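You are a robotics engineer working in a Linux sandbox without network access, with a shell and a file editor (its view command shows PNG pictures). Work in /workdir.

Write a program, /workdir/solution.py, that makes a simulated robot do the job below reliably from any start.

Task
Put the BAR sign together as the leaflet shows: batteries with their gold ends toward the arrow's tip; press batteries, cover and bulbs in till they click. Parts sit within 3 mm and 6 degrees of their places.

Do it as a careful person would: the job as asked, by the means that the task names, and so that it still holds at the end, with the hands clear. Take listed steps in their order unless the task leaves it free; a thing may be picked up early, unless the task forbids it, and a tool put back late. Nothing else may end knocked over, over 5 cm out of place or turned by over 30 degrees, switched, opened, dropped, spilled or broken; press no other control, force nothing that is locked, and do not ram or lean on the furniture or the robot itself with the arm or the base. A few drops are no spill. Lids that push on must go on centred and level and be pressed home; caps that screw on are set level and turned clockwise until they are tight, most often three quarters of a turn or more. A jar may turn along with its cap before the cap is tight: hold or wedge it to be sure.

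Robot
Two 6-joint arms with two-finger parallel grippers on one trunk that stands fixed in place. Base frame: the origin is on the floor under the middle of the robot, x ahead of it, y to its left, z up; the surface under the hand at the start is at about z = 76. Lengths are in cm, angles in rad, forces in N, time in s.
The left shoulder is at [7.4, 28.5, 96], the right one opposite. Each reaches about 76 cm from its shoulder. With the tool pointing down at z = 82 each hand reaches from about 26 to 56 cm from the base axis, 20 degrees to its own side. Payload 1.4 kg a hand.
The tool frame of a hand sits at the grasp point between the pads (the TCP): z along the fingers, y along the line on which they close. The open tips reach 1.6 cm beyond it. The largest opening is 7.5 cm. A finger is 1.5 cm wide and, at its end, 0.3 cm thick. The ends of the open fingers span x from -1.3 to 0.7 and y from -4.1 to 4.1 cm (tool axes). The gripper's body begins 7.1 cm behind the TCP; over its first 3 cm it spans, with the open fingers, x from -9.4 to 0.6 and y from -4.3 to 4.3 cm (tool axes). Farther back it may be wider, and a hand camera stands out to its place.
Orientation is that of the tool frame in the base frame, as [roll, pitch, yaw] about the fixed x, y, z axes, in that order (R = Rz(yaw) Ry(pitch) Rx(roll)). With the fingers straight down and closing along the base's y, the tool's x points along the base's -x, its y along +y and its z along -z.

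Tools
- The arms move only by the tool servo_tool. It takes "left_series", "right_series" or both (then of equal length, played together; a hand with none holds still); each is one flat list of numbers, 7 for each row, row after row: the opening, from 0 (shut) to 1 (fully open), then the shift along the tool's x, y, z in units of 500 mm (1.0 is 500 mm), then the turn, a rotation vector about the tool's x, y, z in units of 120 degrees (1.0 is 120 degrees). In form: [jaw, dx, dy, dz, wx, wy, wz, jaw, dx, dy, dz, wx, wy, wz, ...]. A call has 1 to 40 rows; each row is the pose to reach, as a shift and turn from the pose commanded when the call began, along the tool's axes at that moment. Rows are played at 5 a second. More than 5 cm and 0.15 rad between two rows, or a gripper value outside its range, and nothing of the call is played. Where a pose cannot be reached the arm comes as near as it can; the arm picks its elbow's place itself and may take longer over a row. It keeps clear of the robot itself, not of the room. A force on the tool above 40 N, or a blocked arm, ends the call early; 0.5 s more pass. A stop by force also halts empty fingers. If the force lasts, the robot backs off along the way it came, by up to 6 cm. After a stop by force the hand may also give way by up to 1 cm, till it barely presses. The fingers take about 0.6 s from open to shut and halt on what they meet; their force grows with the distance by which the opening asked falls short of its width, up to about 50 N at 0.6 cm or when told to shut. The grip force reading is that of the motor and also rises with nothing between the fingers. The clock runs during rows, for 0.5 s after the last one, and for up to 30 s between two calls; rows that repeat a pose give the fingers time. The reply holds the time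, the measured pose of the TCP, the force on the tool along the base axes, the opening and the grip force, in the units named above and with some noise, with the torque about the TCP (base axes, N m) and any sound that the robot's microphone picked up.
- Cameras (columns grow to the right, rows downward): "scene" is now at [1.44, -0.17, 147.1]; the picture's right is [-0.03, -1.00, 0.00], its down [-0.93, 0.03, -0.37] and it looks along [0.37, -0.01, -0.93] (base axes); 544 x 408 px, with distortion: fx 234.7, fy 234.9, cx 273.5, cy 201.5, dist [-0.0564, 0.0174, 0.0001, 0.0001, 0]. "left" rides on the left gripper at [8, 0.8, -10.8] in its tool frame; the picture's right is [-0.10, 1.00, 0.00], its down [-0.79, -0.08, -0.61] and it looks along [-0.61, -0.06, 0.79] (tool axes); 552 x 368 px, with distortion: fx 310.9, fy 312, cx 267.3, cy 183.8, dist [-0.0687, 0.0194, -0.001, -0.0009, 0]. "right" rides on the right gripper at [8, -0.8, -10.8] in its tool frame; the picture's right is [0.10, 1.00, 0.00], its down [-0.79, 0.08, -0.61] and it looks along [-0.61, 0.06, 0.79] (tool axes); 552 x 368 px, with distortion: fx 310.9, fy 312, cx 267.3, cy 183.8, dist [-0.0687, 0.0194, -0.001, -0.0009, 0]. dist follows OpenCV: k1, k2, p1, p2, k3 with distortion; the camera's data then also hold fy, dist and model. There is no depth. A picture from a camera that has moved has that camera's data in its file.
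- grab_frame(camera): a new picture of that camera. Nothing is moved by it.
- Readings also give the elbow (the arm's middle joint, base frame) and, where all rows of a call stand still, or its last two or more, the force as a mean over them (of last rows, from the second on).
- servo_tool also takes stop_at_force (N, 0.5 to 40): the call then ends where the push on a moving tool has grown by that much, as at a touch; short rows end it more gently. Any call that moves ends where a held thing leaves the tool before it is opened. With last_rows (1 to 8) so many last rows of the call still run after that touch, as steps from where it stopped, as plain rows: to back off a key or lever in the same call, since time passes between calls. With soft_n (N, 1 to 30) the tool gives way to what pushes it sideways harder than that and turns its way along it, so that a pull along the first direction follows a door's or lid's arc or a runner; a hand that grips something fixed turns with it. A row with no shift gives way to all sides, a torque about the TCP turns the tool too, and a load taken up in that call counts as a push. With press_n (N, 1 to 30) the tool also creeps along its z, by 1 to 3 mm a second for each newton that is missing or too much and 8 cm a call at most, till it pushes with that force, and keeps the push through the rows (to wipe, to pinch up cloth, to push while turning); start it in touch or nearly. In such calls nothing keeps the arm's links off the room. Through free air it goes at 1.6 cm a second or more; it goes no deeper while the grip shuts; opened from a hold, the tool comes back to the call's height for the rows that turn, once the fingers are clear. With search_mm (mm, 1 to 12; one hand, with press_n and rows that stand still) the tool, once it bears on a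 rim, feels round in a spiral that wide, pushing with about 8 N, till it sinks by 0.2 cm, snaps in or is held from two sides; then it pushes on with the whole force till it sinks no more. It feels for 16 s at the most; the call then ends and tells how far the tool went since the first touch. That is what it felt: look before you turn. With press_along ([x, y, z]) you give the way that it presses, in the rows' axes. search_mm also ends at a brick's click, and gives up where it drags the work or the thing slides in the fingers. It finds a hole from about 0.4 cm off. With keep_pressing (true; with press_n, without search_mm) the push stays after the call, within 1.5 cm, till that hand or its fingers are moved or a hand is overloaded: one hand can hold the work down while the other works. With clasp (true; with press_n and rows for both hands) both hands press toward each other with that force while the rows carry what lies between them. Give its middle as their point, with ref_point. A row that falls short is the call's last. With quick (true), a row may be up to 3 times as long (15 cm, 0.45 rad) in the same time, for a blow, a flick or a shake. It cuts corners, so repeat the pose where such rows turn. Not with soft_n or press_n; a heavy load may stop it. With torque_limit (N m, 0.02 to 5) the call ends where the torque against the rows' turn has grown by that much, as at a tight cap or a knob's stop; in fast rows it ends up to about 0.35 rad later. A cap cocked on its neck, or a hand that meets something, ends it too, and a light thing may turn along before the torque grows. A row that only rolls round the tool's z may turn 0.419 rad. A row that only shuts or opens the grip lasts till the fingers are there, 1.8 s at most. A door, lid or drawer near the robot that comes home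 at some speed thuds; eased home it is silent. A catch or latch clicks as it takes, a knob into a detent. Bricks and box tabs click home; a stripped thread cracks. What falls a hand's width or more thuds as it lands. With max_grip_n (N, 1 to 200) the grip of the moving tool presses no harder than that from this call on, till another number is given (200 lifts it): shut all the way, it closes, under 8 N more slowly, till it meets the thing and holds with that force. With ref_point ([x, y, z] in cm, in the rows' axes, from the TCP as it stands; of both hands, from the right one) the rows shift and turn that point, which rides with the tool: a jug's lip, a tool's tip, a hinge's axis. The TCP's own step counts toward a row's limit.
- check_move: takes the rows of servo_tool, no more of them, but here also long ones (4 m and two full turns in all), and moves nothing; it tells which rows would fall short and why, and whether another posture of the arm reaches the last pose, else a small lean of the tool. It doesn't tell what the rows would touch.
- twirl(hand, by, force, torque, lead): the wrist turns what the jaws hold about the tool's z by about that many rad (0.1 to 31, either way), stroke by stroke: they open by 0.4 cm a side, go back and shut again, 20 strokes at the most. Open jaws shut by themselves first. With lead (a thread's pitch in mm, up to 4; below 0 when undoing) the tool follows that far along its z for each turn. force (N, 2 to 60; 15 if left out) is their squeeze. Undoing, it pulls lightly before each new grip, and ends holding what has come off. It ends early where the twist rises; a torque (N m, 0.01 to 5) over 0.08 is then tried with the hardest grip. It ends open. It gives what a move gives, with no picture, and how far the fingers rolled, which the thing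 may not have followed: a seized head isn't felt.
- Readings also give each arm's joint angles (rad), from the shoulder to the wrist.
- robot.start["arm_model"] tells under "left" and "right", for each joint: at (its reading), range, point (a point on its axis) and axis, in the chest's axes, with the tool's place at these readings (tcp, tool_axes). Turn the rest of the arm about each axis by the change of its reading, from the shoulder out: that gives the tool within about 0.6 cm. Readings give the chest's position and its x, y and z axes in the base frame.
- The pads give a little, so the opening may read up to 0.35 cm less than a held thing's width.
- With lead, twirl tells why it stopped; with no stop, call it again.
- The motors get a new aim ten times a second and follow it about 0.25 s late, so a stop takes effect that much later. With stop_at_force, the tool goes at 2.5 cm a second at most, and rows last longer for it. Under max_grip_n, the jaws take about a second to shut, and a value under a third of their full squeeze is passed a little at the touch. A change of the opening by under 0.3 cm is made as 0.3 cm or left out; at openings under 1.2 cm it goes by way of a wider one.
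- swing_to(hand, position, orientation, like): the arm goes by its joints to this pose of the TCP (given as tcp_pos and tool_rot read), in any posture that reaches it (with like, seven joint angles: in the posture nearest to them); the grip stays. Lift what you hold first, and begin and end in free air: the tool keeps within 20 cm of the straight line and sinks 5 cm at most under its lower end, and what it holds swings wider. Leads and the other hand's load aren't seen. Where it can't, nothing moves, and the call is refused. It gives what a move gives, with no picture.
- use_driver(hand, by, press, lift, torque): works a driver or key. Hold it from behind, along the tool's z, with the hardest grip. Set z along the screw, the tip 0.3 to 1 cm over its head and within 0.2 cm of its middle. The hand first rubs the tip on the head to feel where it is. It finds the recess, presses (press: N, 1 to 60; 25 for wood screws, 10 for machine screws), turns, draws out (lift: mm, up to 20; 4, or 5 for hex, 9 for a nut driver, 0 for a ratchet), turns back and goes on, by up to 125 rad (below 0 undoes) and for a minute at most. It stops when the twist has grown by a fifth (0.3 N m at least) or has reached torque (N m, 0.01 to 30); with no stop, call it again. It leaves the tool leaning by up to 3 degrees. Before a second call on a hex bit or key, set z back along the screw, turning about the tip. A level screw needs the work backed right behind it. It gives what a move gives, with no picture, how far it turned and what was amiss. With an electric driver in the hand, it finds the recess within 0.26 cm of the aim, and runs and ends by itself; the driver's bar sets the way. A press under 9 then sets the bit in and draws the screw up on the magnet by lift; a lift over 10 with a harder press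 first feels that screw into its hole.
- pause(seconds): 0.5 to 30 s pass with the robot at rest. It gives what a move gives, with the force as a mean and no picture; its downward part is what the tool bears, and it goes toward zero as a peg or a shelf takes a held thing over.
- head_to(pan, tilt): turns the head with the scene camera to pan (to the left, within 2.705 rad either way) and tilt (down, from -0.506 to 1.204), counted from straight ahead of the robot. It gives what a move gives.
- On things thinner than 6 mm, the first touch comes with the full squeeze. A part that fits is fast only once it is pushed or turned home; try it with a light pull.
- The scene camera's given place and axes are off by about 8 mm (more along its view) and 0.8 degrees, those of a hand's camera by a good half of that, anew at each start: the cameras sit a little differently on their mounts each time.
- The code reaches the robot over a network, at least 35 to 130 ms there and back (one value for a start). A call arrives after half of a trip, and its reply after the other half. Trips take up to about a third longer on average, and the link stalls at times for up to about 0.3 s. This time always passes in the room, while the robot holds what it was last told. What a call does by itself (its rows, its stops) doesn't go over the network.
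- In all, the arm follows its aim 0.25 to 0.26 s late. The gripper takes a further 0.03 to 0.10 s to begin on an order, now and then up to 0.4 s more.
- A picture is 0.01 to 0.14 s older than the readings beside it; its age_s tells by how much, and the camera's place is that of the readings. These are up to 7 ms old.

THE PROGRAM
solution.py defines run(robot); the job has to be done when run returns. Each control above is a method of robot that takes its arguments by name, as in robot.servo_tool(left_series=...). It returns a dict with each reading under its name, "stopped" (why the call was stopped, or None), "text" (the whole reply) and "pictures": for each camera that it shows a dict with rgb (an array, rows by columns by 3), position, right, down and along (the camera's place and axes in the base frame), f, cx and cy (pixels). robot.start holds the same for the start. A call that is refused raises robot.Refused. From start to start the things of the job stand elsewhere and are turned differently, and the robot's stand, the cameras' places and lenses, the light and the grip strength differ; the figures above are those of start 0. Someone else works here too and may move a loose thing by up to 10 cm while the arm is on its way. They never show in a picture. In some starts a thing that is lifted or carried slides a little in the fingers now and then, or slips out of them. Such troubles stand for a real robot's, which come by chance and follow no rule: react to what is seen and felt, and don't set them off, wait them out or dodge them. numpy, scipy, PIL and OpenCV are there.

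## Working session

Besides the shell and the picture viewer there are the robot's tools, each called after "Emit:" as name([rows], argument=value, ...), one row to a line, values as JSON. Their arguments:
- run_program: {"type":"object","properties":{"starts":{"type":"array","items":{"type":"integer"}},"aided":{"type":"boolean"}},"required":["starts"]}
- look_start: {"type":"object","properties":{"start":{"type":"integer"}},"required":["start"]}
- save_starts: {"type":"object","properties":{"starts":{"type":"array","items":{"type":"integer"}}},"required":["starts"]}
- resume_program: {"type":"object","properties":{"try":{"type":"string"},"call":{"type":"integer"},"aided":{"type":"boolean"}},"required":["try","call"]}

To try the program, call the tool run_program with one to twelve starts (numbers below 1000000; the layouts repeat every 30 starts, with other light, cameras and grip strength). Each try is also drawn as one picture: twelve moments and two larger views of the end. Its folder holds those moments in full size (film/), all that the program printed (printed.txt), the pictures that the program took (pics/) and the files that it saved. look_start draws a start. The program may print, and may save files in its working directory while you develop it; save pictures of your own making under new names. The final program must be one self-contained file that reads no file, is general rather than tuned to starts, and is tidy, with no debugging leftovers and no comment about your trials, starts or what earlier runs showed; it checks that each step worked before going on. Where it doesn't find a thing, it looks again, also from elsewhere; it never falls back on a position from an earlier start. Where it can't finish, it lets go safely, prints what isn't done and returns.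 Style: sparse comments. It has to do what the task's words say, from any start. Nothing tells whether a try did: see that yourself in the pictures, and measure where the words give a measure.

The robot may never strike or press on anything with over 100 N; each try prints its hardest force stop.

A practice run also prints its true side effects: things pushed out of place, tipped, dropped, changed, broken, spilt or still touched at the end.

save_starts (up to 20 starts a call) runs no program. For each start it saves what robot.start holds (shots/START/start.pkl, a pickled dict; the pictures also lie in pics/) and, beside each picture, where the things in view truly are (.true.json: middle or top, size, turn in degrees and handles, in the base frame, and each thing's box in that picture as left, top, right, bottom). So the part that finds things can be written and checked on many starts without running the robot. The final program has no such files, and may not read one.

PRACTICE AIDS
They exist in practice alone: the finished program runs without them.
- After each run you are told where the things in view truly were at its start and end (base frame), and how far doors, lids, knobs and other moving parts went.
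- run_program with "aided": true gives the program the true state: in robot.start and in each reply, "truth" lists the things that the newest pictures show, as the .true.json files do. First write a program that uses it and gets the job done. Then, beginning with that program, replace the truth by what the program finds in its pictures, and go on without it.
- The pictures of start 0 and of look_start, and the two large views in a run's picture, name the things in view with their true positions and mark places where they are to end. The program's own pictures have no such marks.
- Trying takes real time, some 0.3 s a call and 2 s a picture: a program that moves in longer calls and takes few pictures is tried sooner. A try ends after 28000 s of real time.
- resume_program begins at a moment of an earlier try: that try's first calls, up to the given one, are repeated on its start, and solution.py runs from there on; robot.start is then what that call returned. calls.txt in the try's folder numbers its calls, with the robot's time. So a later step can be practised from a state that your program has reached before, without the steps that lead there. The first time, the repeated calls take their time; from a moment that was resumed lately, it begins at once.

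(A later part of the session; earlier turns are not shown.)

```bash
cd /workdir && cat src/h_job.py
```

```text
# ---------------------------------------------------------------- the job

class Job(Planner):
    """While a part is held, grip is its pose in the tool's frame."""
    arm = part = grip = anchors = width = place = None

    def prepare(self):
        for arm in self.arms:
            arm.measure_mount()
        pic = self.find_board()
        self.find_sign(pic)
        self.survey(pic)
        for arm in self.arms:
            if not (self.calibrate(arm) or self.calibrate(arm)):
                raise Trouble(f'the {arm.side} hand does not see the sign')

    # -------- finding parts

    def sightings(self, part, pic):
        homes = self.board.pose @ part.homes
        homes = homes[self.vacant(part, pic, homes)]
        for _, T in search(pic, part, homes, (0, 0, 0, 0.3, 0.3, 0), 8):
            yield homes[norm(homes[:, :3, 3] - T[:3, 3]).argmin()]
        yield from (T for _, T in self.hunt(part, pic))

    def survey(self, pic):
        for part in self.parts[::-1]:
            if part.pose is None:
                part.pose = next(self.sightings(part, pic), None)

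    def view(self, place, back, side=1):
        """A picture of a place from the nearer hand. Far out, the hand rolls so that its camera still looks from above."""
        for arm in sorted(self.arms, key=lambda arm: norm(arm.base - place)):
            way, roll = heading(place - arm.base), side * arm.outward * 1.3
            turns = [hand_turn(way, tilt * DEG, roll * (tilt > 25)) for tilt in range(10, 56, 5)]
            goal = arm.first_reached([pose(place, turn) @ pose(-back * Z) for turn in turns])
            if goal is not None:
                self.use(arm)
                arm.travel(goal, self.boxes())
                return arm.picture()
        return None

    def adopt(self, part, fit):
        part.sure = bool(fit)
        if fit:
            part.pose = part.tidy(fit.pose)
            part.lost, part.mirages = part.fallen, ()
        return part.sure

    def spot(self, part, pic, within):
        return self.adopt(part, self.fit_part(part, pic, part.pose, within))

    def inspect(self, part):
        pictures = ((self.view(part.pose[:3, 3], back, side), within) for back, side, within in ((10, 1, 3.5), (15, -1, 8)))
        fits = (self.fit_part(part, pic, part.pose, within) for pic, within in pictures if pic)
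        return self.adopt(part, best_fit(filter(None, fits), 0.66, 14, 0.85))

    def locate(self, part):
        """Makes sure of a part's pose; looks for it all over the table if it is not where it was."""
        if part.sure or part.pose is not None and self.inspect(part):
            return
        part.pose = None
        places = list(self.sightings(part, self.scene()))[:4]
        for part.pose in places:
            if self.inspect(part):
                return
        part.pose, part.lost, part.mirages = None, True, (*part.mirages[-2:], places)
        raise Trouble(f'the {part.name} is not in sight')

    def review(self):
        """Looks over the table and the sign for things that are no longer where they were."""
        pic = self.scene()
        self.find_sign(pic)
        covered = any(part.fitted and part.name == 'cover' for part in self.parts)
        for part in self.parts:
            part.sure = False
            if part.pose is None or covered and part.name == 'battery':
                continue
            if climb(pic, part, part.pose, np.array([0, 0, 0.05, 0.5, 0.5, 0.1]) * (0.3 if part.fitted else 1))[0] < 0.55:
                part.pose = part.seat = None
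        self.survey(pic)

    # -------- taking and holding

    def hover(self, part, arm, tool, opening):
        """Sees the part from above a tool pose, and moves that pose along with it."""
        self.use(arm)
        arm.travel(shifted(tool, HOVER), self.boxes(), opening)
        before = part.pose
        if not self.spot(part, arm.picture(), 1.5):
            self.shunned += (tool,)
            raise Trouble(f'the {part.name} is not where it was')
        now = min((part.pose @ twin for twin in part.twins), key=lambda T: norm(between(before, T)))
        return (now @ inv(before) if isinstance(part, Slab) else pose(now[:3, 3] - before[:3, 3])) @ tool

    def approach(self, part, arm, hold, tool):
        """Hovers over the part until the hand is in line with it; changes the hold if the planned one turns out poor."""
        for _ in range(4):
            aimed, moved = tool, self.hover(part, arm, tool, min(hold[1] + part.room, FULL))
            (cost,), (tool,) = self.grasps(arm, part, [hold], self.boxes(part))
            if cost > 12:
                ways = [way for way in self.pickups(part) if way[1] is arm]
                if not ways:
                    return None, None
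                _, _, hold, tool = min(ways, key=lambda way: way[0] + 3 * norm(between(moved, way[3]) * (6, 6, 6, 1, 1, 1)))
            if norm(between(aimed, tool) * (6, 6, 6, 1, 1, 1)) < 1:
                break
        return hold, tool

    def descend(self, arm, tool, up=Z):
        self.shunned += (tool,)
        arm.straight(*(shifted(tool, height * up) for height in (2.8, 0.5, 0.25, 0)), step=0.8)
        if arm.tool[2, 3] > tool[2, 3] + 0.15:
            arm.straight(shifted(tool, min(arm.tool[2, 3] - tool[2, 3], 0.4) * -Z))
        if arm.tool[2, 3] > tool[2, 3] + 0.45:
            raise Trouble('a finger met something')

    def take(self, part, arm, hold, tool):
        """Picks the part up; False if, seen from close by, it offers no grip."""
        hold, tool = self.approach(part, arm, hold, tool)
        if hold is None:
            return False
        self.descend(arm, tool, Z - tool[2, 1] * tool[:3, 1])  # in the fingers' own plane, so that they pass the part
        seen = inv(arm.tool) @ part.pose
        arm.grip(0)
        if not 0.7 * hold[1] < arm.width < hold[1] + 0.8:
            raise Trouble(f'the {part.name} was missed')
        self.arm, self.part, self.width, part.sure = arm, part, arm.width, False
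        self.grip = part.pinched(seen)
        self.anchors = [self.grip]
        arm.load = apply(self.grip, part.hull)
        arm.rise(3.5)
        self.fit_held(arm.picture(), pose(self.grip[:3, 3], seen[:3, :3]))
        self.anchors, self.shunned = [self.grip], self.shunned[:-1]
        return True

    def holding(self):
        return self.part is not None and self.arm.width > 0.6 * self.width

    def fit_held(self, pic, *others):
        """Measures how the part sits in the fingers. The anchors, grips trusted before, fill in what the picture can't tell."""
        arm, part, tool = self.arm, self.part, self.arm.tool
        if not self.holding():
            raise Trouble(f'the {part.name} slipped out')
        screens = self.screens(part) + carried(self.sign.pose, self.sign.frames)

        def fits(grips, play):
            for grip, reaches in itertools.product(grips, ([4, 3, 2, 2], [10, 7, 4, 3, 2, 2])):
                fit = Fit(pic, tool @ grip, part.edges, play, reaches, screens, tool @ pose(grip[:3, 3]))
                fit.grip = part.unspun(inv(tool) @ fit.pose, self.grip)
                fit.slip = min(norm(between(anchor, fit.grip) * (2, 2, 2, 1, 1, 1)) for anchor in self.anchors)
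                fit.score -= 8 * fit.slip
                if clearance(PADS, carried(fit.grip, part.solid)).min() < 0:
                    yield fit

        known = [*self.anchors, *others, *(self.anchors[0] @ roll for roll in part.rolls)]
        fit = best_fit(fits(known, part.play * (1 if others else 0.5)), 0.66, 10, 0.8)
        if not fit or fit.slip > 0.4:
            steps = grid([0], np.arange(-3, 4) * 0.15, [0], np.arange(-3, 4) * 0.4, [0], np.arange(-3, 4) * 0.4)
            middle = pose(self.grip[:3, 3])
            poses = tool @ middle @ np.array([motion(d) for d in steps]) @ inv(middle) @ self.grip
            grips = [inv(tool) @ T for _, T in search(pic, part, poses, [0.06] * 3 + [0.2] * 3, 4, 0.5)]
            fit = best_fit(fits(known + grips, part.play * 1.3), 0.55, 0)
        if fit and fit.count >= 10:
            self.grip, self.width = fit.grip, arm.width
            self.anchors = [fit.grip] * int(fit.slip > 0.4) + self.anchors
        part.pose = tool @ self.grip
        arm.load = apply(self.grip, part.hull)
        return fit

    def carry(self, place):
        self.part.pose = None
        self.arm.travel(place @ inv(self.grip), self.boxes())

    def glide(self, place, *heights, step=2.5):
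        self.arm.straight(*(shifted(place, height * Z) @ inv(self.grip) for height in heights), step=step)

    def drop_grip(self):
        self.part.pose, self.arm.load = self.arm.tool @ self.grip, np.zeros((0, 3))
        self.arm = self.part = self.grip = None

    def release(self):
        arm = self.arm
        arm.push(-Z)
        arm.grip(self.width + self.part.room / 2)
        self.drop_grip()
        arm.rise(4)
        arm.grip(FULL)
        return arm.picture()

    def set_down(self, seat=None):
        """Puts the held part where it can best be taken to its seat from, or else aside."""
        arm, part = self.arm, self.part
        if not self.sign.sure:
            self.find_sign(self.scene())
        part.pose = arm.tool @ self.grip
        for lift, aside in itertools.product((0, 0.35, 0.8), (seat is None, seat is not None)):
            stops = self.stops(part, aside)
            cost, tools = self.set_downs(arm, part, shifted(stops, lift * Z), (inv(self.grip), self.width))
            if len(stops) and cost.min() < NEVER:
                break
        else:
            raise Trouble(f'there is no place for the {part.name}')
        place = tools[(cost if seat is None else cost + self.onward(part, seat, stops)).argmin()] @ self.grip
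        righting = not part.ready
        self.carry(shifted(place, 2 * Z))
        if not righting:  # on edge, a slab's shaded face misleads the camera
            self.fit_held(arm.picture())
        self.glide(place, 1.2, -0.35, step=0.25)
        self.spot(part, self.release(), 2.0)

    # -------- making room

    def turn(self, part):
        """Nudges a slab that lies too far out to be gripped as it is turned."""
        arm = min(self.arms, key=lambda arm: norm(arm.base - part.pose[:3, 3]))
        tool, shift = self.nudge(arm, part) if isinstance(part, Slab) and abs(part.pose[2, 2]) > 0.7 else (None, None)
        if tool is None:
            return False
        tool = self.hover(part, arm, tool, 0)
        self.descend(arm, tool)
        part.sure = False
        arm.straight(shifted(tool, shift), step=0.25)
        arm.straight(shifted(tool, 0.6 * shift))
        arm.rise(4)
        self.shunned = self.shunned[:-1]
        return True

    def free(self, part, *freeing):
        """Makes a part easier to grip by setting aside what is in the way, or by turning it."""
        blockers = [other for other in self.blockers(part) if other not in freeing]
        if not blockers and self.turn(part):
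            return
        apart = {other: norm(other.pose[:3, 3] - part.pose[:3, 3])
                 for other in self.loose if other.pose is not None and other not in (part, *freeing)}
        for other in blockers or [other for other in sorted(apart, key=apart.get) if apart[other] < 15]:
            self.locate(other)
            ways = self.pickups(other)
            if ways and self.take(other, *ways[0][1:]):
                return self.set_down()
            return self.free(other, part, *freeing)
        raise Trouble(f'the {part.name} cannot be gripped')

    # -------- seating

    def observe(self, seat, tracking=True):
        """Looks at the held part and the sign in one picture; returns the part's offset from the seat."""
        pic = self.arm.picture()
        self.fit_held(pic)
        fit = self.fit_target(self.sign, self.arm, pic)
        if not fit and not tracking:
            fit = self.fit_target(self.sign, self.arm, pic, rough=True)
            self.sign.sure = bool(fit)
            if not fit:
                raise Trouble('the sign is not where it was')
        if fit:
            self.move_sign(fit.pose)
            self.place = fit.pose @ seat
        return self.part.pose[:3, 3] - self.place[:3, 3]

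    def line_up(self, seat, aside):
        """Brings the held part to just over its seat, looking after each move."""
        for _ in range(4):
            rough = norm((self.part.pose - self.place)[:2, 3]) > 0.6
            self.glide(shifted(self.place, aside), self.part.entry + 1.6, self.part.entry + (1.3 if rough else 0.6))
            if norm((self.observe(seat) - aside)[:2]) < 0.27 and not rough:
                break

    def regrip(self, lift):
        """Lets the held part settle where it is, and takes it a little higher up."""
        arm = self.arm
        for _ in range(2):
            arm.push(-Z)
        arm.grip(self.width + 0.5)
        arm.straight(shifted(arm.tool, lift * Z))
        arm.grip(0)

    def press(self):
        """Presses the held part harder and harder, and anew in case the fingertips bore the push; tells whether it clicked."""
        arm = self.arm
        for lift in (0, 0.3, 0.1):
            if lift:
                self.regrip(lift)
            for force in range(9, 34, 6):
                arm.push(-force * Z)
                if 'snap' in arm.heard:
                    return True
                if arm.astray or arm.force[2] > 26 + 20 * lift:
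                    break
        return False

    def insert(self, seat):
        """Lowers the held part into its seat. The camera judges distance least well, so further tries vary that."""
        arm, part = self.arm, self.part
        self.carry(shifted(self.sign.pose @ seat, HOVER))
        self.observe(seat, tracking=False)
        arm.heard = ''
        for attempt, vary in enumerate(part.blur * np.array([0, 0, -1, 1, 0, -1.7, 1.7, 0])):
            aside = vary * unit((part.pose - arm.tool @ arm.mount)[:3, 3] * (1, 1, 0))
            self.line_up(seat, aside)
            self.glide(shifted(self.place, aside), part.entry + 0.35, part.entry + 0.05, part.entry - 0.3)
            arm.push(-4 * Z, arm.aim)
            off = self.observe(seat)
            inside = off[2] < part.caught + 0.03 * attempt and norm(off[:2]) < 0.6
            if 'snap' in arm.heard or inside and (not part.clicks or self.press()):
                return self.release()
            arm.rise(part.entry + 1.6 - off[2] + 2 * inside)
            if inside:
                break
        raise Trouble(f'the {part.name} does not go in')

    def seated(self, part, seat, arm, pic):
        """Whether the picture shows the part in its seat; None if it can't tell."""
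        sign = self.fit_target(self.sign, arm, pic)
        place = (sign.pose if sign else self.sign.pose) @ seat
        screens = self.screens(part) + carried(self.sign.pose, self.sign.frames)
        fits = (Fit(pic, place, part.edges, part.spread, reaches, screens) for reaches in ([4, 3, 2, 2], [12, 8, 5, 3, 2]))
        fit = best_fit(fits, 0.6, 20, 0.85)
        if not fit:
            return None
        off = between(place, fit.pose)
        return norm(off[3:]) < 0.4 and norm(off[:3]) < 4.5 * DEG

    def advance(self, name, seat):
        """Brings a part one step nearer to its seat; tells whether it is there."""
        place = (self.sign.pose @ seat)[:3, 3]

        def effort(part):
            return NEVER if part.pose is None else norm(part.pose[:3, 3] - place) + 4 * part.pose[0, 3] - 60 * part.sure

        choices = sorted((part for part in self.loose if part.name == name), key=effort)
        for part in choices[:2]:
            self.locate(part)
            for other in self.loose:
                if not (other.sure or other.pose is None or len(other.homes)) and norm(other.pose[:2, 3] - part.pose[:2, 3]) < 18:
                    self.inspect(other)
            way = self.plan(part, seat)
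            if way:
                break
        else:
            self.free(choices[0])
            return False
        _, arm, hold, tool, direct = way
        planned = tuple(self.seatings(arm, part, seat, [hold])[1]) if direct else ()
        if not self.take(part, arm, hold, tool):
            return False
        (cost,), (tool,) = self.seatings(arm, part, seat, [(inv(self.grip), self.width)])
        self.shunned += planned
        if cost > (NEVER / 2 if direct else part.relay) or not part.ready:
            self.set_down(seat)
            return False
        seat = inv(self.sign.pose) @ tool @ self.grip
        pic = self.insert(seat)
        part.pose = self.sign.pose @ seat
        if part.clicks or self.seated(part, seat, arm, pic):
            part.seat, self.shunned = seat, ()
        return part.fitted

    def empty_hands(self, name=None, seat=None):
        """Gets the hands up and empty after a step that failed. A part of the given name is kept near its seat."""
        for arm in self.arms:
            arm.regain()
            if arm is self.arm and not self.holding():
                self.part.lost = True
                self.drop_grip()
            if arm is not self.arm and arm.opening == 0:
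                arm.grip(arm.width + 1 if arm.width > 0.5 else 0)
            if arm.gaps(arm.tool[None], self.boxes(self.part), arm.width)[0] < 2:
                arm.rise(3)
        if self.part:
            self.set_down(seat if self.part.name == name else None)

    def install(self, name, seat):
        upset = False
        for _ in range(18):
            try:
                if upset:
                    self.empty_hands(name, seat)
                    self.review()
                upset = False
                if self.advance(name, seat):
                    return
            except SETBACKS as trouble:
                print(f'Trying again: {trouble}.')
                upset = True
        raise Trouble(f'the {name} is not in its place')

    def unfilled(self, seats):
        filled = [part.seat for part in self.parts if part.fitted]
        return [(name, seat) for name, seat in seats if not any(norm((other - seat)[:3, 3]) < 0.7 for other in filled)]

    def assemble(self):
        """Follows the leaflet, and looks the sign over before the cover hides the batteries and again at the end."""
        self.prepare()
        for seats in (SEATS[:2], SEATS):
            for _ in range(3):
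                for name, seat in self.unfilled(seats):
                    self.install(name, seat)
                self.review()
                if not self.unfilled(seats):
                    break

    def withdraw(self):
        """Leaves the hands empty and clear; a part that can't be taken anywhere is lowered where it is."""
        for attempt in range(4):
            try:
                if self.holding() and attempt > 1:
                    hull = apply(self.arm.tool, self.arm.load)
                    self.arm.straight(shifted(self.arm.tool, Z * (self.ground(self.part)(hull) - hull[:, 2]).max()))
                    self.release()
                self.empty_hands()
                return self.use(None)
            except SETBACKS as trouble:
                print(f'While withdrawing: {trouble}.')


def run(robot):
    job = Job(robot)
    try:
        job.assemble()
    except (*SETBACKS, robot.Refused) as trouble:
        print(f'Giving up: {trouble}.')
    job.withdraw()
    missing = [part.name for part in job.loose]
    print('Not done: ' + ', '.join(missing) if missing else 'The sign is assembled.')
```

```bash
cd /workdir && cat src/e_arm.py src/c_hand.py src/g_plan.py
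```

```text
# ---------------------------------------------------------------- arms

JOINTS = [0, 1, 3, 4, 5, 6]
# Learnt for each arm: six joint offsets, the sag of three joints, the base's shift, the first joint's play.
ERROR_SPREAD = np.array([0.04] * 6 + [0.012] * 3 + [1.5] * 3 + [0.002])
PLAY = np.array([0.0022, 0.0005, 0.0005, 0.0005, 0.001, 0.0005])
TRAIL = np.array([0.0024, 0.006, 0.004, 0.004, 0.0034, 0.0032])
STIFFNESS = np.array([6000, 7500, 6500, 1100, 1000, 1000])


class Arm:
    def __init__(self, robot, side):
        self.robot, self.side = robot, side
        start, model = robot.start, robot.start['arm_model'][side]
        chest = pose(start['chest position'], rot(rotvec(np.array(start['chest axes']).T)))
        self.zero, self.limits = np.array(model['at'])[JOINTS], np.array(model['range'])[JOINTS]
        self.points = apply(chest, np.array(model['point'])[JOINTS])
        self.axes = unit(np.array(model['axis'])[JOINTS] @ chest[:3, :3].T)
        self.tool_at_zero = chest @ pose(model['tcp'], rot(rotvec(np.array(model['tool_axes']).T)))
        self.base = self.points[0]
        upper, fore = unit(np.diff(self.points[1:4], axis=0))
        self.limits[2, 0] = self.zero[2] - np.arccos(upper @ fore)
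        self.outward = np.sign(self.base[1])
        self.forget()
        self.way = np.zeros(6)
        self.heard, self.load = '', np.zeros((0, 3))
        self.note(start)
        self.command, self.aim, self.astray = self.read, self.q, False
        self.opening, self.measured = self.width, False
        self.mount = inv(self.read) @ Picture(start['pictures'][side]).place

    def forget(self):
        self.errors, self.sightings = np.zeros(len(ERROR_SPREAD)), []

    def note(self, reply):
        turn = Rotation.from_euler('xyz', reply[self.side + '_tool_rot']).as_matrix()
        self.read = pose(reply[self.side + '_tcp_pos'], turn)
        self.q = self.inverse(self.read[None], np.array(reply[self.side + '_joint angles'])[JOINTS], False)[0][0]
        self.width = reply[self.side + '_width']
        self.force = np.array(reply[self.side + '_contact_force'])

    def chain(self, q):
        """Tool poses, joint points and joint axes for rows of joint angles."""
        T, points, axes = np.tile(np.eye(4), (len(q), 1, 1)), [], []
        for point, axis, angle in zip(self.points, self.axes, (q - self.zero).T):
            points.append(T[:, :3, :3] @ point + T[:, :3, 3])
            axes.append(T[:, :3, :3] @ axis)
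            link = np.tile(np.eye(4), (len(q), 1, 1))
            link[:, :3, :3] = Rotation.from_rotvec(np.outer(angle, axis)).as_matrix()
            link[:, :3, 3] = point - link[:, :3, :3] @ point
            T = T @ link
        return T @ self.tool_at_zero, np.stack(points, 1), np.stack(axes, 1)

    def true_chain(self, q, errors):
        T, points, axes = self.chain(q)
        true = q + errors[:6]
        levers = np.cross(axes[:, 1:4], T[:, None, :3, 3] - points[:, 1:4])[..., 2]
        true[:, 1:4] += errors[6:9] * levers / 40
        T, points, axes = self.chain(true)
        return pose(errors[9:12]) @ T, points + errors[9:12], axes

    def inverse(self, goals, q=None, true=True):
        """Joint angles for tool poses, and how far each set stays inside the joints' ranges."""
        if q is None:
            q = np.tile([0, 0.7, 1.3, 0.8, np.pi / 2, 0], (len(goals), 1))
            for joint, now, wanted in ((0, lambda T: T[:, :3, 3] - self.base, goals[:, :3, 3] - self.base),
                                       (5, lambda T: T[:, :3, 1], goals[:, :3, 1])):
                T, _, axes = self.chain(q)
                turn = np.arctan2(wanted[:, 1], wanted[:, 0]) - np.arctan2(now(T)[:, 1], now(T)[:, 0])
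                q[:, joint] += turn * np.sign(axes[:, joint, 2])
        q = np.broadcast_to(q, (len(goals), 6)).copy()
        busy, miss = np.arange(len(goals)), np.ones(len(goals))
        for _ in range(25):
            T, points, axes = self.true_chain(q[busy], self.errors) if true else self.chain(q[busy])
            turn = rotvec(goals[busy, :3, :3] @ T[:, :3, :3].transpose(0, 2, 1))
            e = np.c_[(goals[busy, :3, 3] - T[:, :3, 3]) / 30, turn]
            Jt = np.concatenate([np.cross(axes, T[:, None, :3, 3] - points) / 30, axes], 2)
            step = np.linalg.solve(Jt @ Jt.transpose(0, 2, 1) + 1e-5 * np.eye(6), Jt @ e[..., None])[..., 0]
            q[busy] += step / np.maximum(1, np.abs(step).max(1) / 0.4)[:, None]
            miss[busy] = np.abs(e).max(1)
            busy = busy[miss[busy] > 5e-5]
            if not len(busy):
                break
        q[:, [0, 5]] = (q[:, [0, 5]] + np.pi) % (2 * np.pi) - np.pi
        margin = np.minimum(q - self.limits[:, 0], self.limits[:, 1] - q)
        margin[:, 2] *= np.abs(margin[:, 2])  # a nearly straight elbow leaves little reach to spare
        return q, np.where(miss < 1e-3, margin.min(1), -1)

    def first_reached(self, goals, margin=0.25):
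        reached = self.inverse(np.array(goals))[1] > margin
        return goals[reached.argmax()] if reached.any() else None

    def predicted(self, q, way, errors):
        play = PLAY + np.eye(6)[0] * errors[12]
        return self.true_chain(np.atleast_2d(q - play * way), errors)[0]

    @property
    def tool(self):
        """Where the tool truly is, as far as is known."""
        return self.predicted(self.q, self.way, self.errors)[0]

    def learn(self, tool, info):
        """Refits the arm's errors with one more sighting of the tool's true pose."""
        floor = np.diag(np.square([0.0015] * 3 + [0.05] * 3))
        weight = np.linalg.cholesky(np.linalg.inv(np.linalg.inv(info + 1e-3 * np.eye(6)) + floor)).T
        self.sightings.append((self.q, self.way, tool, weight))
        q, way, seen, weights = (np.array(column) for column in zip(*self.sightings))

        def miss(errors):
            D = inv(seen) @ self.predicted(q, way, errors)
            return (weights @ np.c_[rotvec(D[:, :3, :3]), D[:, :3, 3]][..., None])[..., 0]

        prior = np.diag(1 / ERROR_SPREAD ** 2)
        for _ in range(3):
            r = miss(self.errors)
            J = np.array([(miss(self.errors + e) - r).ravel() for e in np.eye(len(prior)) * 1e-5]).T / 1e-5
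            weighted = J.T * np.repeat(1 / (1 + (r ** 2).sum(1) / 40), 6)
            self.errors = self.errors - np.linalg.solve(weighted @ J + prior, weighted @ r.ravel() + prior @ self.errors)

    def play(self, poses, opening=None):
        """Sends commanded poses to the robot and tells whether all of them were played."""
        self.opening = float(np.clip(self.opening if opening is None else opening, 0, FULL))
        for i in range(0, len(poses), 40):
            moves = [between(self.command, T) for T in poses[i:i + 40]]
            rows = [np.r_[self.opening / FULL, d[3:] / 50, d[:3] / (120 * DEG)] for d in moves]
            try:
                reply = self.robot.servo_tool(**{self.side + '_series': np.ravel(rows).tolist()})
            except self.robot.Refused as refusal:
                self.astray = True
                raise Trouble(f'a move was refused ({refusal})')
            self.note(reply)
            self.heard += reply.get('heard') or ''
            self.command = poses[i:i + 40][-1]
            if reply['stopped'] or 'out of reach' in reply['text']:
                self.command, self.aim, self.astray = self.read, self.q, True
                return False
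        return True

    def rows(self, aims, pace=1.0):
        rows = []
        for a, b in zip(aims, aims[1:]):
            T = self.chain(np.linspace(a, b, 9))[0]
            d = np.array([between(A, B) for A, B in zip(T, T[1:])])
            n = int(max(norm(d[:, 3:]).max() / 3.2, norm(d[:, :3]).max() / 0.11) * 8 / pace) + 1
            rows += list(self.chain(np.linspace(a, b, n + 1)[1:])[0])
        return rows

    def push(self, force, origin=None):
        """The joints are springs: aims them so far beyond origin, or where they stand, that the tool pushes with this force."""
        self.regain()
        T, points, axes = self.true_chain(self.q[None], self.errors)
        aim = (self.q if origin is None else origin) + np.cross(axes[0], T[0, :3, 3] - points[0]) @ force / STIFFNESS
        rows = self.rows([self.aim, aim], 0.4)
        if self.play(rows + rows[-1:] * 2):
            self.aim = aim

    def follow(self, path, opening=None):
        """Moves through joint angles, leading each joint by as much as friction makes it trail."""
        play = PLAY + np.eye(6)[0] * self.errors[12]
        last, way, aims = self.q - play * self.way, self.way, [self.aim]
        for q in path:
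            way = np.where(np.abs(q - last) > 4e-4, np.sign(q - last), way)
            aims.append(q + (play + TRAIL) * way)
            last = q
        rows = self.rows(aims)
        self.way = way
        if not self.play(rows + rows[-1:], opening):
            raise Trouble(f'the {self.side} arm was stopped')
        self.aim = aims[-1]

    def straight(self, *goals, step=2.5, opening=None):
        """Moves the tool along straight lines, and waits where the way turns back so as not to cut the corner."""
        self.regain()
        tools, before = [], np.zeros(3)
        for start, goal in zip((self.tool,) + goals, goals):
            d, shift = between(start, goal), goal[:3, 3] - start[:3, 3]
            n = int(max(norm(d[3:]) / step, norm(d[:3]) / 0.09)) + 1
            tools += [start] * 3 * int(shift @ before < 0) + [start @ motion(d * (i + 1) / n) for i in range(n)]
            before = shift
        path, margin = self.inverse(np.array(tools), self.q)
        if margin.min() < 0:
            raise Trouble('a pose is out of reach')
        self.follow(path, opening)

    def rise(self, height):
        """Goes straight up, or at full stretch as nearly so as it can."""
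        inward = unit((self.base - self.tool[:3, 3]) * (1, 1, 0))
        goals = [shifted(self.tool, height * Z + back * inward) for back in (0, 0.15, 0.3, 0.6, 1, 2)]
        self.straight(goals[(self.inverse(np.array(goals))[1] > 0.01).argmax()])

    def gaps(self, tools, boxes, width):
        """How clear of the boxes the hand and the points of its load stay at each pose."""
        balls = np.vstack([hand_points(width), np.c_[self.load, np.zeros(len(self.load))]])
        P = balls[:, :3] @ tools[:, :3, :3].transpose(0, 2, 1) + tools[:, None, :3, 3]
        return (clearance(P, boxes) - balls[:, 3]).min(1)

    def travel(self, goal, boxes, opening=FULL):
        """Goes to a pose in free air, arching over whatever is in the way."""
        self.regain()
        end, margin = self.inverse(goal[None])
        if margin[0] < 0:
            raise Trouble('a pose is out of reach')
        tools = self.true_chain(np.linspace(self.q, end[0], 9), self.errors)[0]
        length = norm(np.diff(tools[:, :3, 3], axis=0)).sum() + 15 * norm(between(tools[0], goal)[:3])
        share = np.linspace(0, 1, int(length / 3) + 3)
        plain = self.q + np.outer(share, end[0] - self.q)
        tools = self.true_chain(plain, self.errors)[0]
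        inward = unit((self.base - tools[:, :3, 3]) * (1, 1, 0))
        ramp = np.minimum(share, 1 - share) * length
        opening = self.opening if len(self.load) else opening
        best = None
        for up, back in ((0, 0), (2, 0), (3, 3), (5, 1), (6, 6), (9, 3), (10, 10), (14, 8), (16, 16)):
            arch = tools.copy()
            arch[:, :3, 3] += (up * Z + back * inward) * np.tanh(1.2 * ramp / (up + 1))[:, None]
            path, margin = self.inverse(arch, plain)
            gaps = self.gaps(arch, boxes, max(self.width, opening))
            needed = np.minimum(1.8, np.minimum(gaps[0] + 0.2 * share * length, gaps[-1] + 0.2 * (1 - share) * length))
            short = (needed - gaps).max()
            if margin[1:].min() >= 0 and (best is None or short < best[0]):
                best = short, path
                if short < 0.05:
                    break
        if best is None or best[0] > 1.2:
            raise Trouble('no clear way')
        self.follow(best[1][1:], opening)

    def grip(self, opening):
        self.regain()
        self.play([self.command] * 4, opening)

    def regain(self):
        """After a stop the commanded pose is unknown; an absolute move in free air settles it again."""
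        if self.astray:
            angles = Rotation.from_matrix(self.read[:3, :3]).as_euler('xyz')
            goal, q = self.read, self.q
            try:
                self.note(self.robot.swing_to(hand=self.side, position=goal[:3, 3].tolist(), orientation=angles.tolist(),
                                              like=np.insert(q, 2, 0).tolist()))
            except self.robot.Refused:
                return
            self.command, self.aim, self.astray = goal, q, False

    def picture(self, mask=True):
        reply = self.robot.grab_frame(camera=self.side)
        self.heard += reply.get('heard') or ''
        pic = Picture(reply['pictures'][self.side])
        pic.place = self.tool @ self.mount
        for piece in hand_outlines(self.width) if mask else []:
            pic.cover(apply(inv(self.mount), piece))
        return pic

    def measure_mount(self):
        """Finds how the camera sits on the hand from the outlines of its open fingers."""
        pic = self.picture(mask=False)
        fit = Fit(pic, self.tool, lambda eye: finger_edges(self.width), [0.004] * 3 + [0.4] * 3,
                  [24, 18, 12, 8, 5, 3, 2], pivot=pic.place)
        if fit.share > 0.7:
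            self.mount, self.measured = inv(fit.pose) @ pic.place, True
            self.forget()


# ---------------------------------------------------------------- the hand (tool frame)

FINGER_Z = np.array([-4.5, -3.5, -2.5, -1.5, -0.5, 0.5, 1.5])
FINGER_FRONT = [0.72, 0.74, 0.71, 0.83, 0.65, 0.73, 0.70]
FINGER_BACK = [-4.6, -3.93, -3.3, -2.67, -2.07, -1.35, -0.4]
FINGER_THICK = [2.07, 1.63, 1.26, 0.70, 0.64, 0.40, 0.24]
TIP = 1.6
FULL = 7.5
PADS = np.array([(x, 0, z) for x in (-0.3, 0.7) for z in (-1, 0, 0.8, TIP)])


def finger_edges(width):
    edges = []
    for s in (-1, 1):
        outer = np.c_[FINGER_FRONT, s * (width / 2 + np.array(FINGER_THICK)), FINGER_Z]
        inner = np.c_[FINGER_BACK, np.full(7, s * width / 2), FINGER_Z][1:]
        edges += [line('finger', a, b, s * Y, 0.25) for a, b in zip(outer, outer[1:])]
        edges += [line('finger', a, b, -s * Y, 0.35) for a, b in zip(inner, inner[1:])]
    return edges


def hand_outlines(width):
    """Convex pieces that cover the hand in its own camera's picture."""
    pieces = [np.array(list(itertools.product((-4, 0.8), (-7, 7), (-8, -6))), float)]
    sections = [(TIP, -0.32, 0.26), (0.5, -1.35, 0.44), (-1.4, -2.65, 0.8), (-4.5, -4.7, 2.15), (-6.3, -6.5, 2.9)]
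    for s, pair in itertools.product((-1, 1), zip(sections, sections[1:])):
        pieces.append(np.array([(x, s * (width / 2 + t), z) for z, back, thick in pair
                                for x in (back, 0.76) for t in (0, thick)]))
    return pieces


def hand_points(width):
    """Balls (x, y, z, radius) that cover the fingers, the gripper's body and the camera."""
    balls = []
    for z in (TIP, 1.3, 0.95, 0.55, 0.1, -0.4, -1, -1.7, -2.5, -3.4, -4.3, -5.3, -6.3):
        back = np.interp(z, [-6.3, -1.4, 0.5, TIP], [-6.5, -2.65, -1.35, -0.32])
        thick = np.interp(z, [-6.3, -4.5, -1.4, 0.5, TIP], [2.9, 2.15, 0.8, 0.44, 0.26])
        for x in np.linspace(back, 0.74, 4 if z == TIP else 2):
            balls += [(x, s * (width / 2 + t), z, 0) for s in (-1, 1) for t in (0, thick)]
    balls += itertools.product(np.linspace(-8.6, -0.2, 5), np.linspace(-3.5, 3.5, 4), [-7.9], [1.1])
    balls += itertools.product((-7.4, -1.4), (-2.5, 2.5), (-11, -15), [2.6])
    balls += [(8.5, y, -11.45, 1.75) for y in (-0.85, 0.85)] + [(6, 0, -12.5, 1.75), (3, 0, -12.5, 1.75)]
    return np.array(balls, float)


def hand_turn(azimuth, tilt, roll=0.0):
    """The tool's axes with its fingers leaning from straight down toward a compass direction."""
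    return rot(Z * azimuth) @ rot(-Y * tilt) @ DOWN @ rot(Z * roll)


# ---------------------------------------------------------------- choosing grips

NEVER, HOVER = 1e3, 3.5 * Z


class Planner(Room):
    """Chooses arms, holds and stopping places. Costs are sums of small risks; NEVER marks what cannot be done."""
    shunned = ()

    def costs(self, arm, tools, openings, boxes, spare):
        """The cost of standing at each tool pose, from the arm's stretch and the hand's nearness to the boxes."""
        shape, tools = tools.shape[:-2], tools.reshape(-1, 4, 4)
        openings, cost = np.broadcast_to(openings, shape).ravel(), np.full(len(tools), NEVER)
        wrists = tools[:, :3, 3] - 20 * tools[:, :3, 2]
        live = np.flatnonzero((norm((wrists - arm.base)[:, :2]) < 57) & (tools[:, 2, 2] < -0.3))
        if len(live):
            margin = arm.inverse(shifted(tools[live], HOVER))[1]
            live, margin = live[margin > spare], margin[margin > spare]
            cost[live] = 20 * np.maximum(0.55 - margin, 0) ** 2 + 6 * np.exp(-margin / 0.06)
        for opening in np.unique(openings[live]):
            mine, balls = live[openings[live] == opening], hand_points(opening)
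            P = balls[:, :3] @ tools[mine, :3, :3].transpose(0, 2, 1) + tools[mine, None, :3, 3]
            radius = np.broadcast_to(balls[:, 3] + 0.5 * (balls[:, 3] > 0), P.shape[:2])
            owner = np.broadcast_to(np.arange(len(mine))[:, None], P.shape[:2])
            P, radius, owner = P.reshape(-1, 3), radius.ravel(), owner.ravel()
            order = np.argsort(P[:, 2] - radius)
            P, radius, owner = P[order], radius[order], owner[order]
            bottom = P[:, 2] - radius
            for B, half in boxes:
                low = np.searchsorted(bottom, B[2, 3] + np.abs(B[2, :3]) @ half + 1)
                gaps, near = np.full(len(mine), 9.0), clearance(P[:low], [(B, half)], 4.2) - radius[:low]
                np.minimum.at(gaps, owner[:low][near < 1], near[near < 1])
                cost[mine] += np.where(gaps > 0.04, 5 * np.exp(-np.maximum(gaps, 0) / 0.2), NEVER)
        for failed in self.shunned:
            cost += 5 * np.exp(-np.square((tools - failed)[:, :3] * (4, 4, 4, 0.7)).sum((1, 2)))
        return cost.reshape(shape)

    def least(self, arm, places, turns, extra, holds, room, boxes, spare=0.015):
        """For each place and hold, the least cost over the turns of the part, and the tool pose that gives it."""
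        tools = places[:, None, None] @ np.array(turns)[None, None] @ np.array([hold[0] for hold in holds])[None, :, None]
        openings = np.minimum(np.round(np.array([[hold[1] + room] for hold in holds]) * 4) / 4, FULL)
        cost = self.costs(arm, tools, openings, boxes, spare) + extra
        best = cost.argmin(2)
        i, j = np.indices(best.shape)
        return cost[i, j, best], tools[i, j, best]

    def grasps(self, arm, part, holds, boxes):
        """Cost and tool pose of picking the part up, for each hold. If it seems to lie too low, so does all around it."""
        lowest = min(apply(part.pose, part.hull), key=lambda point: point[2])
        sunk = self.ground(*self.loose)(lowest) - lowest[2]
        boxes = carried(pose(-sunk * Z), boxes) if 0 < sunk < 0.7 else boxes
        cost, tools = self.least(arm, part.pose[None], part.twins, part.awkwardness(part.twins), holds, part.room, boxes)
        return cost[0], tools[0]

    def seatings(self, arm, part, seat, holds):
        """Cost and tool pose of putting the part in its seat, for each hold. A hold not yet taken needs more margin."""
        room, spare = (0.1, 0.06) if len(arm.load) else (0.6, 0.14)
        cost, tools = self.least(arm, (self.sign.pose @ seat)[None], part.twins, part.awkwardness(part.twins), holds, room,
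                                 self.boxes(part), spare)
        return cost[0] + (np.arccos(-tools[0, :, 2, 2]) / (28 * DEG)) ** 4, tools[0]

    def stops(self, part, aside=False):
        """Free, level places where the part can be set down, in all its turns: between the arms, or aside."""
        columns = np.arange(18, 43, 4) if aside else np.arange(-16, 13, 4)
        places = apply(self.board.pose, grid(columns, (-31, -26, -21, -10, -5), [0]))
        ground, ring = self.ground(part), grid(*[np.linspace(-1, 1, 9) * (norm(part.half[:2]) + 1.2)] * 2, [0])
        under = ground(places[:, None] + ring)
        places[:, 2] = under.max(1)
        places = places[(np.ptp(under, axis=1) < 0.05) & (under.max(1) < TABLE + BOARD_HEIGHT + 0.1) & (places[:, 0] > 32)]
        return np.array([shifted(stance, p) for p in places for stance in part.stances]).reshape(-1, 4, 4)

    def onward(self, part, seat, stops):
        """What it costs to pick the part up at each stop and seat it."""
        total, holds, boxes = np.full(len(stops), NEVER), part.holds, self.boxes(part)
        turns = [twin for twin in part.twins if twin[2, 2] > 0.9999]
        for arm in self.arms:
            cost = self.seatings(arm, part, seat, holds)[0] + [hold[2] for hold in holds]
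            best = [i for i in np.argsort(cost)[:4] if cost[i] < NEVER]
            if best:
                picking = self.least(arm, stops, turns, 0, [holds[i] for i in best], part.room, boxes)[0]
                total = np.minimum(total, (picking + cost[best]).min(1))
            if part.fallen:
                slope = max(hold[0][2, 2] for hold in holds)
                righting = [hold for hold in holds if hold[0][2, 2] > slope - 0.01]
                total = np.minimum(total, 20 + self.least(arm, stops, turns, 0, righting, part.room, boxes)[0].min(1))
        return np.minimum(total, 25 + 0.2 * norm(stops[:, :2, 3] - (38, 0)) + 20 * (1 - stops[:, 2, 2]))

    def set_downs(self, arm, part, stops, hold):
        """Cost and tool pose of setting the part down at each stop. It may be let go leaning, but little on its edge."""
        places = stops[:, None] @ np.array([pose(R=rot(hold[0][:3, 1] * lean)) for lean in part.leans])
        lowest = (places[:, :, 2, :3] @ part.hull.T).min(2)
        places[:, :, 2, 3] += lowest[:, :1] - lowest
        turns = [twin for twin in part.twins if twin[2, 2] > 0.9999]
        cost, tools = self.least(arm, places.reshape(-1, 4, 4), turns, 0, [hold], part.room, self.boxes(part))
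        toppling = np.outer(np.abs(stops[:, 2, 2]) < 0.5, np.abs(part.leans) > 0.25)
        cost = cost.reshape(toppling.shape) + 30 * np.square(part.leans) + NEVER * toppling
        return cost.min(1), tools.reshape(places.shape)[np.arange(len(stops)), cost.argmin(1)]

    def pickups(self, part, *ignored):
        """Ways to pick the part up, as (cost, arm, hold, tool pose), cheapest first."""
        holds, boxes, ways = part.holds + part.skewed, self.boxes(part, *ignored), []
        for arm in self.arms:
            grasps = zip(holds, *self.grasps(arm, part, holds, boxes))
            ways += [(cost + hold[2], arm, hold, tool) for hold, cost, tool in grasps if cost < NEVER]
        return sorted(ways, key=lambda way: way[0])

    def plan(self, part, seat):
        """The best way to pick the part up, followed by whether it is then seated or only handed on."""
        pickups, stops, ways, sides = self.pickups(part), self.stops(part), [], {}
        for arm in self.arms:
            mine = [way for way in pickups if way[1] is arm][:600]
            if mine and part.ready:
                seating = self.seatings(arm, part, seat, [way[2] for way in mine])[0]
                ways += [(way[0] + cost, *way[1:], True) for way, cost in zip(mine, seating)]
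        if pickups and len(stops) and min((way[0] for way in ways), default=NEVER) > part.relay:
            onward = self.onward(part, seat, stops)
            for way in pickups:
                closing, pointing = way[2][0][:3, 1:3].T
                sides.setdefault((way[1], *np.round(closing / 1.5), *np.round(3 * pointing * part.fallen)), []).append(way)
            ways += [(cost + part.relay + (self.set_downs(arm, part, stops, hold)[0] + onward).min(), arm, hold, tool, False)
                     for side in sides.values() for cost, arm, hold, tool in side[:2]]
        best = min(ways, key=lambda way: way[0], default=None)
        return best if best and best[0] < NEVER else None

    def blockers(self, part):
        """The fewest loose parts that keep the hand from a good grip on this one."""
        others = [other for other in self.loose if other is not part and other.pose is not None]
        choices = []
        for cost, arm, hold, tool in self.pickups(part, *others)[:150]:
            opening = min(hold[1] + part.room, FULL)
            near = [other for other in others if arm.gaps(tool[None], carried(other.pose, other.solid), opening)[0] < 0.8]
            choices.append((cost + 3 * len(near), near))
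        return min(choices, key=lambda choice: choice[0], default=(0, []))[1]

    @staticmethod
    def stretch(arm, T):
        """How hard a slab is to reach at this pose: its distance, and more if it does not face the arm."""
        out = T[:3, 3] - arm.base
        return norm(out[:2]) + 3 * abs((heading(T[:3, 0]) - heading(out) + np.pi / 4) % (np.pi / 2) - np.pi / 4)

    def nudge(self, arm, part):
        """A sideways push that turns and draws a slab toward the arm: the shut hand's pose before it, and its shift."""
        centre, out, options = part.pose[:3, 3], unit((part.pose[:3, 3] - arm.base) * (1, 1, 0)), []
        hands = grid(heading(out) + np.arange(-2, 3) * 0.26, (0.35, 0.55, 0.75, 0.9, 1.05), (-np.pi / 2, 0, np.pi / 2), (1, 1.5))
        for side, end, veer in itertools.product(range(4), (-1, -0.5, 0, 0.5, 1), (-0.45, 0, 0.45)):
            face = part.pose @ level((0, 0, 0), side * np.pi / 2)
            spot = apply(face, (-part.half[side % 2], end * (part.half[1 - side % 2] - 1.0), 0))
            inward = unit(face[:3, 0] * (1, 1, 0))
            push, lever = 1.8 * rot(Z * veer) @ inward, np.cross(Z, spot - centre) / 2.7
            slide = np.linalg.solve(np.eye(3) + np.outer(lever, lever), push)
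            after = pose(centre + slide, rot(Z * (lever @ slide) / 2.7) @ part.pose[:3, :3])
            gain = self.stretch(arm, part.pose) - self.stretch(arm, after) - max(slide @ out, 0)
            for way, tilt, roll, gap in hands if gain > 0.15 else []:
                turn = hand_turn(way, tilt, roll)
                start = pose(spot - gap * inward - turn @ (0.2, 0, 1.3), turn)
                options.append((start, push + (gap - 0.45) * inward, tilt ** 2 + gap - 8 * gain))
        if not options:
            return None, None
        starts, shifts, cost = (np.array(column) for column in zip(*options))
        ends = np.array([shifted(T, shift) for T, shift in zip(starts, shifts)])
        cost += self.costs(arm, starts, 0, self.boxes(), 0.05) + self.costs(arm, ends, 0, self.boxes(part), 0.05)
        return (starts[cost.argmin()], shifts[cost.argmin()]) if cost.min() < NEVER / 2 else (None, None)
```

```bash
cd /workdir && grep -n "landed\|plan cover\|Trying" runs/040_start64/out.txt | cut -c1-160; cat calls.py; cat v.py; cat xr.py; cat x.py
```

```text
2:99  plan cover 17.3 right tilt 51 span 7.0 direct False
4:103   landed [ 0.45 -0.07  1.34]
5:Trying again: a finger met something.
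12:110  plan cover 21.3 right tilt 51 span 7.0 direct False
15:116   landed [ 1.18 -0.01  3.09]
16:Trying again: a finger met something.
23:123  plan cover 24.5 right tilt 51 span 7.0 direct False
25:127   landed [ 0.85 -0.01  2.19]
26:Trying again: a finger met something.
33:134  plan cover 27.7 right tilt 51 span 7.0 direct False
37:Trying again: the cover is not where it was.
44:147  plan cover 29.3 right tilt 51 span 7.0 direct False
49:157   landed [ 0.45 -0.04  0.75]
50:Trying again: a finger met something.
57:164  plan cover 32.2 right tilt 51 span 7.0 direct False
61:172   landed [0.99 0.23 2.57]
62:Trying again: a finger met something.
69:179  plan cover 36.1 right tilt 51 span 7.0 direct False
72:185   landed [0.25 0.04 0.6 ]
73:Trying again: a finger met something.
80:192  plan cover 39.1 right tilt 51 span 7.0 direct False
85:202   landed [0.4  0.03 0.89]
86:Trying again: a finger met something.
93:209  plan cover 40.6 right tilt 51 span 7.0 direct False
96:215   landed [ 0.66 -0.04  1.53]
97:Trying again: a finger met something.
104:222  plan cover 43.1 right tilt 51 span 7.0 direct False
107:227   landed [0.02 0.01 0.03]
113:238  plan cover 1.7 left tilt 1 span 5.9 direct True
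116:244   landed [-0.07  0.02 -0.06]
import pickle,sys,glob
run=sys.argv[1]
L={n:(name,kw,o) for n,name,kw,o in pickle.load(open(f'runs/{run}/log.pkl','rb'))}
for k in range(int(sys.argv[2]),int(sys.argv[3])+1):
    name,kw,o=L[k]
    if name=='grab_frame': continue
    s='left' if 'left_series' in kw or kw.get('hand')=='left' else 'right'
    print(k,name[:5],s[0],len(kw.get(s+'_series',[]))//7,o.get('t'),o.get(s+'_tcp_pos'),'F',o.get(s+'_contact_force'),'w',o.get(s+'_width'),o['stopped'] or '',o.get('heard') or '')
# usage: python3 v.py run call[:what[:half]] ...   (draws the state's model edges over the picture, as known at the NEXT picture)
import sys
exec(open('/workdir/lib.py').read()); exec(open('/workdir/dev.py').read())
from tools import sheet
def load(run):
    run=glob.glob(f'/workdir/runs/{run}*')[0] if '_' not in run else '/workdir/runs/'+run
    P={}
    for k,side,tool,width,place,o in pickle.load(open(run+'/pics.pkl','rb')): P[k]=(side,tool,width,place,o)
    return P,(pickle.load(open(run+'/states.pkl','rb')) if os.path.exists(run+'/states.pkl') else {})
def pic_of(P,k):
    side,tool,width,place,o=P[k]
    p=Picture(o['pictures'][side]); p.place=place; p.n=k; p.tool=tool; p.width=width; p.raw=np.asarray(o['pictures'][side]['rgb']); p.truth=o.get('truth'); p.side=side
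    if side!='scene':
        for piece in hand_outlines(width): p.cover(apply(inv(place)@tool,piece))
    return p
def job_of(S,k,cls=None):
    import types
    return revive(types.SimpleNamespace(),pickle.loads(S[k]),cls or Job)
def zoom(p,c,half=70,size=500,dots=(),gamma=1.0,label=''):
    c=p.pixels(np.array(c,float)) if len(c)==3 else np.array(c,float)
    k=size/(2*half)*(1 if p.side=='scene' else -1)
    M=np.array([[k,0,size/2-k*c[0]],[0,k,size/2-k*c[1]]])
    im=cv2.warpAffine((255*(p.raw[...,::-1]/255.)**gamma).astype(np.uint8),M,(size,size),flags=cv2.INTER_CUBIC)
    for D,col in dots:
        D=np.array(D,float)
        if not len(D): continue
        for u in (p.pixels(D) if D.shape[1]==3 else D)@M[:,:2].T+M[:,2]:
            if np.abs(u).max()<5000: cv2.circle(im,tuple(int(a) for a in np.round(u*4)),5,col,-1,cv2.LINE_AA,2)
    cv2.putText(im,f'{p.n} {label}',(4,16),0,.6,(0,255,255),1)
    return im
def edgedots(p,thing,T): return apply(T,np.vstack([e[1] for e in thing.edges((inv(T)@p.place)[:3,3])]))
def whole(p,gamma=1.0):
    im=(255*(p.raw[...,::-1]/255.)**gamma).astype(np.uint8)
    im=np.ascontiguousarray(im if p.side=='scene' else im[::-1,::-1]); cv2.putText(im,f'{p.n}',(4,16),0,.6,(0,255,255),1); return im
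if __name__=='__main__':
    P,S=load(sys.argv[1]); ims=[whole(pic_of(P,int(k)),.8) for k in sys.argv[2:]]
    ims=[cv2.resize(i,(552,368)) for i in ims]
    while len(ims)%3 and len(ims)>3: ims.append(ims[0]*0)
    cv2.imwrite('v/a.png',np.vstack([np.hstack(ims[i:i+3]) for i in range(0,len(ims),3)]))
def main(r):
    job = resume(r, '035_start64', 99)
    job.install(*SEATS[2])
def main(r):
    global Job
    def Job(robot):
        job = Dev(robot); JOB[:] = [job]; return job
    _run(r)
```

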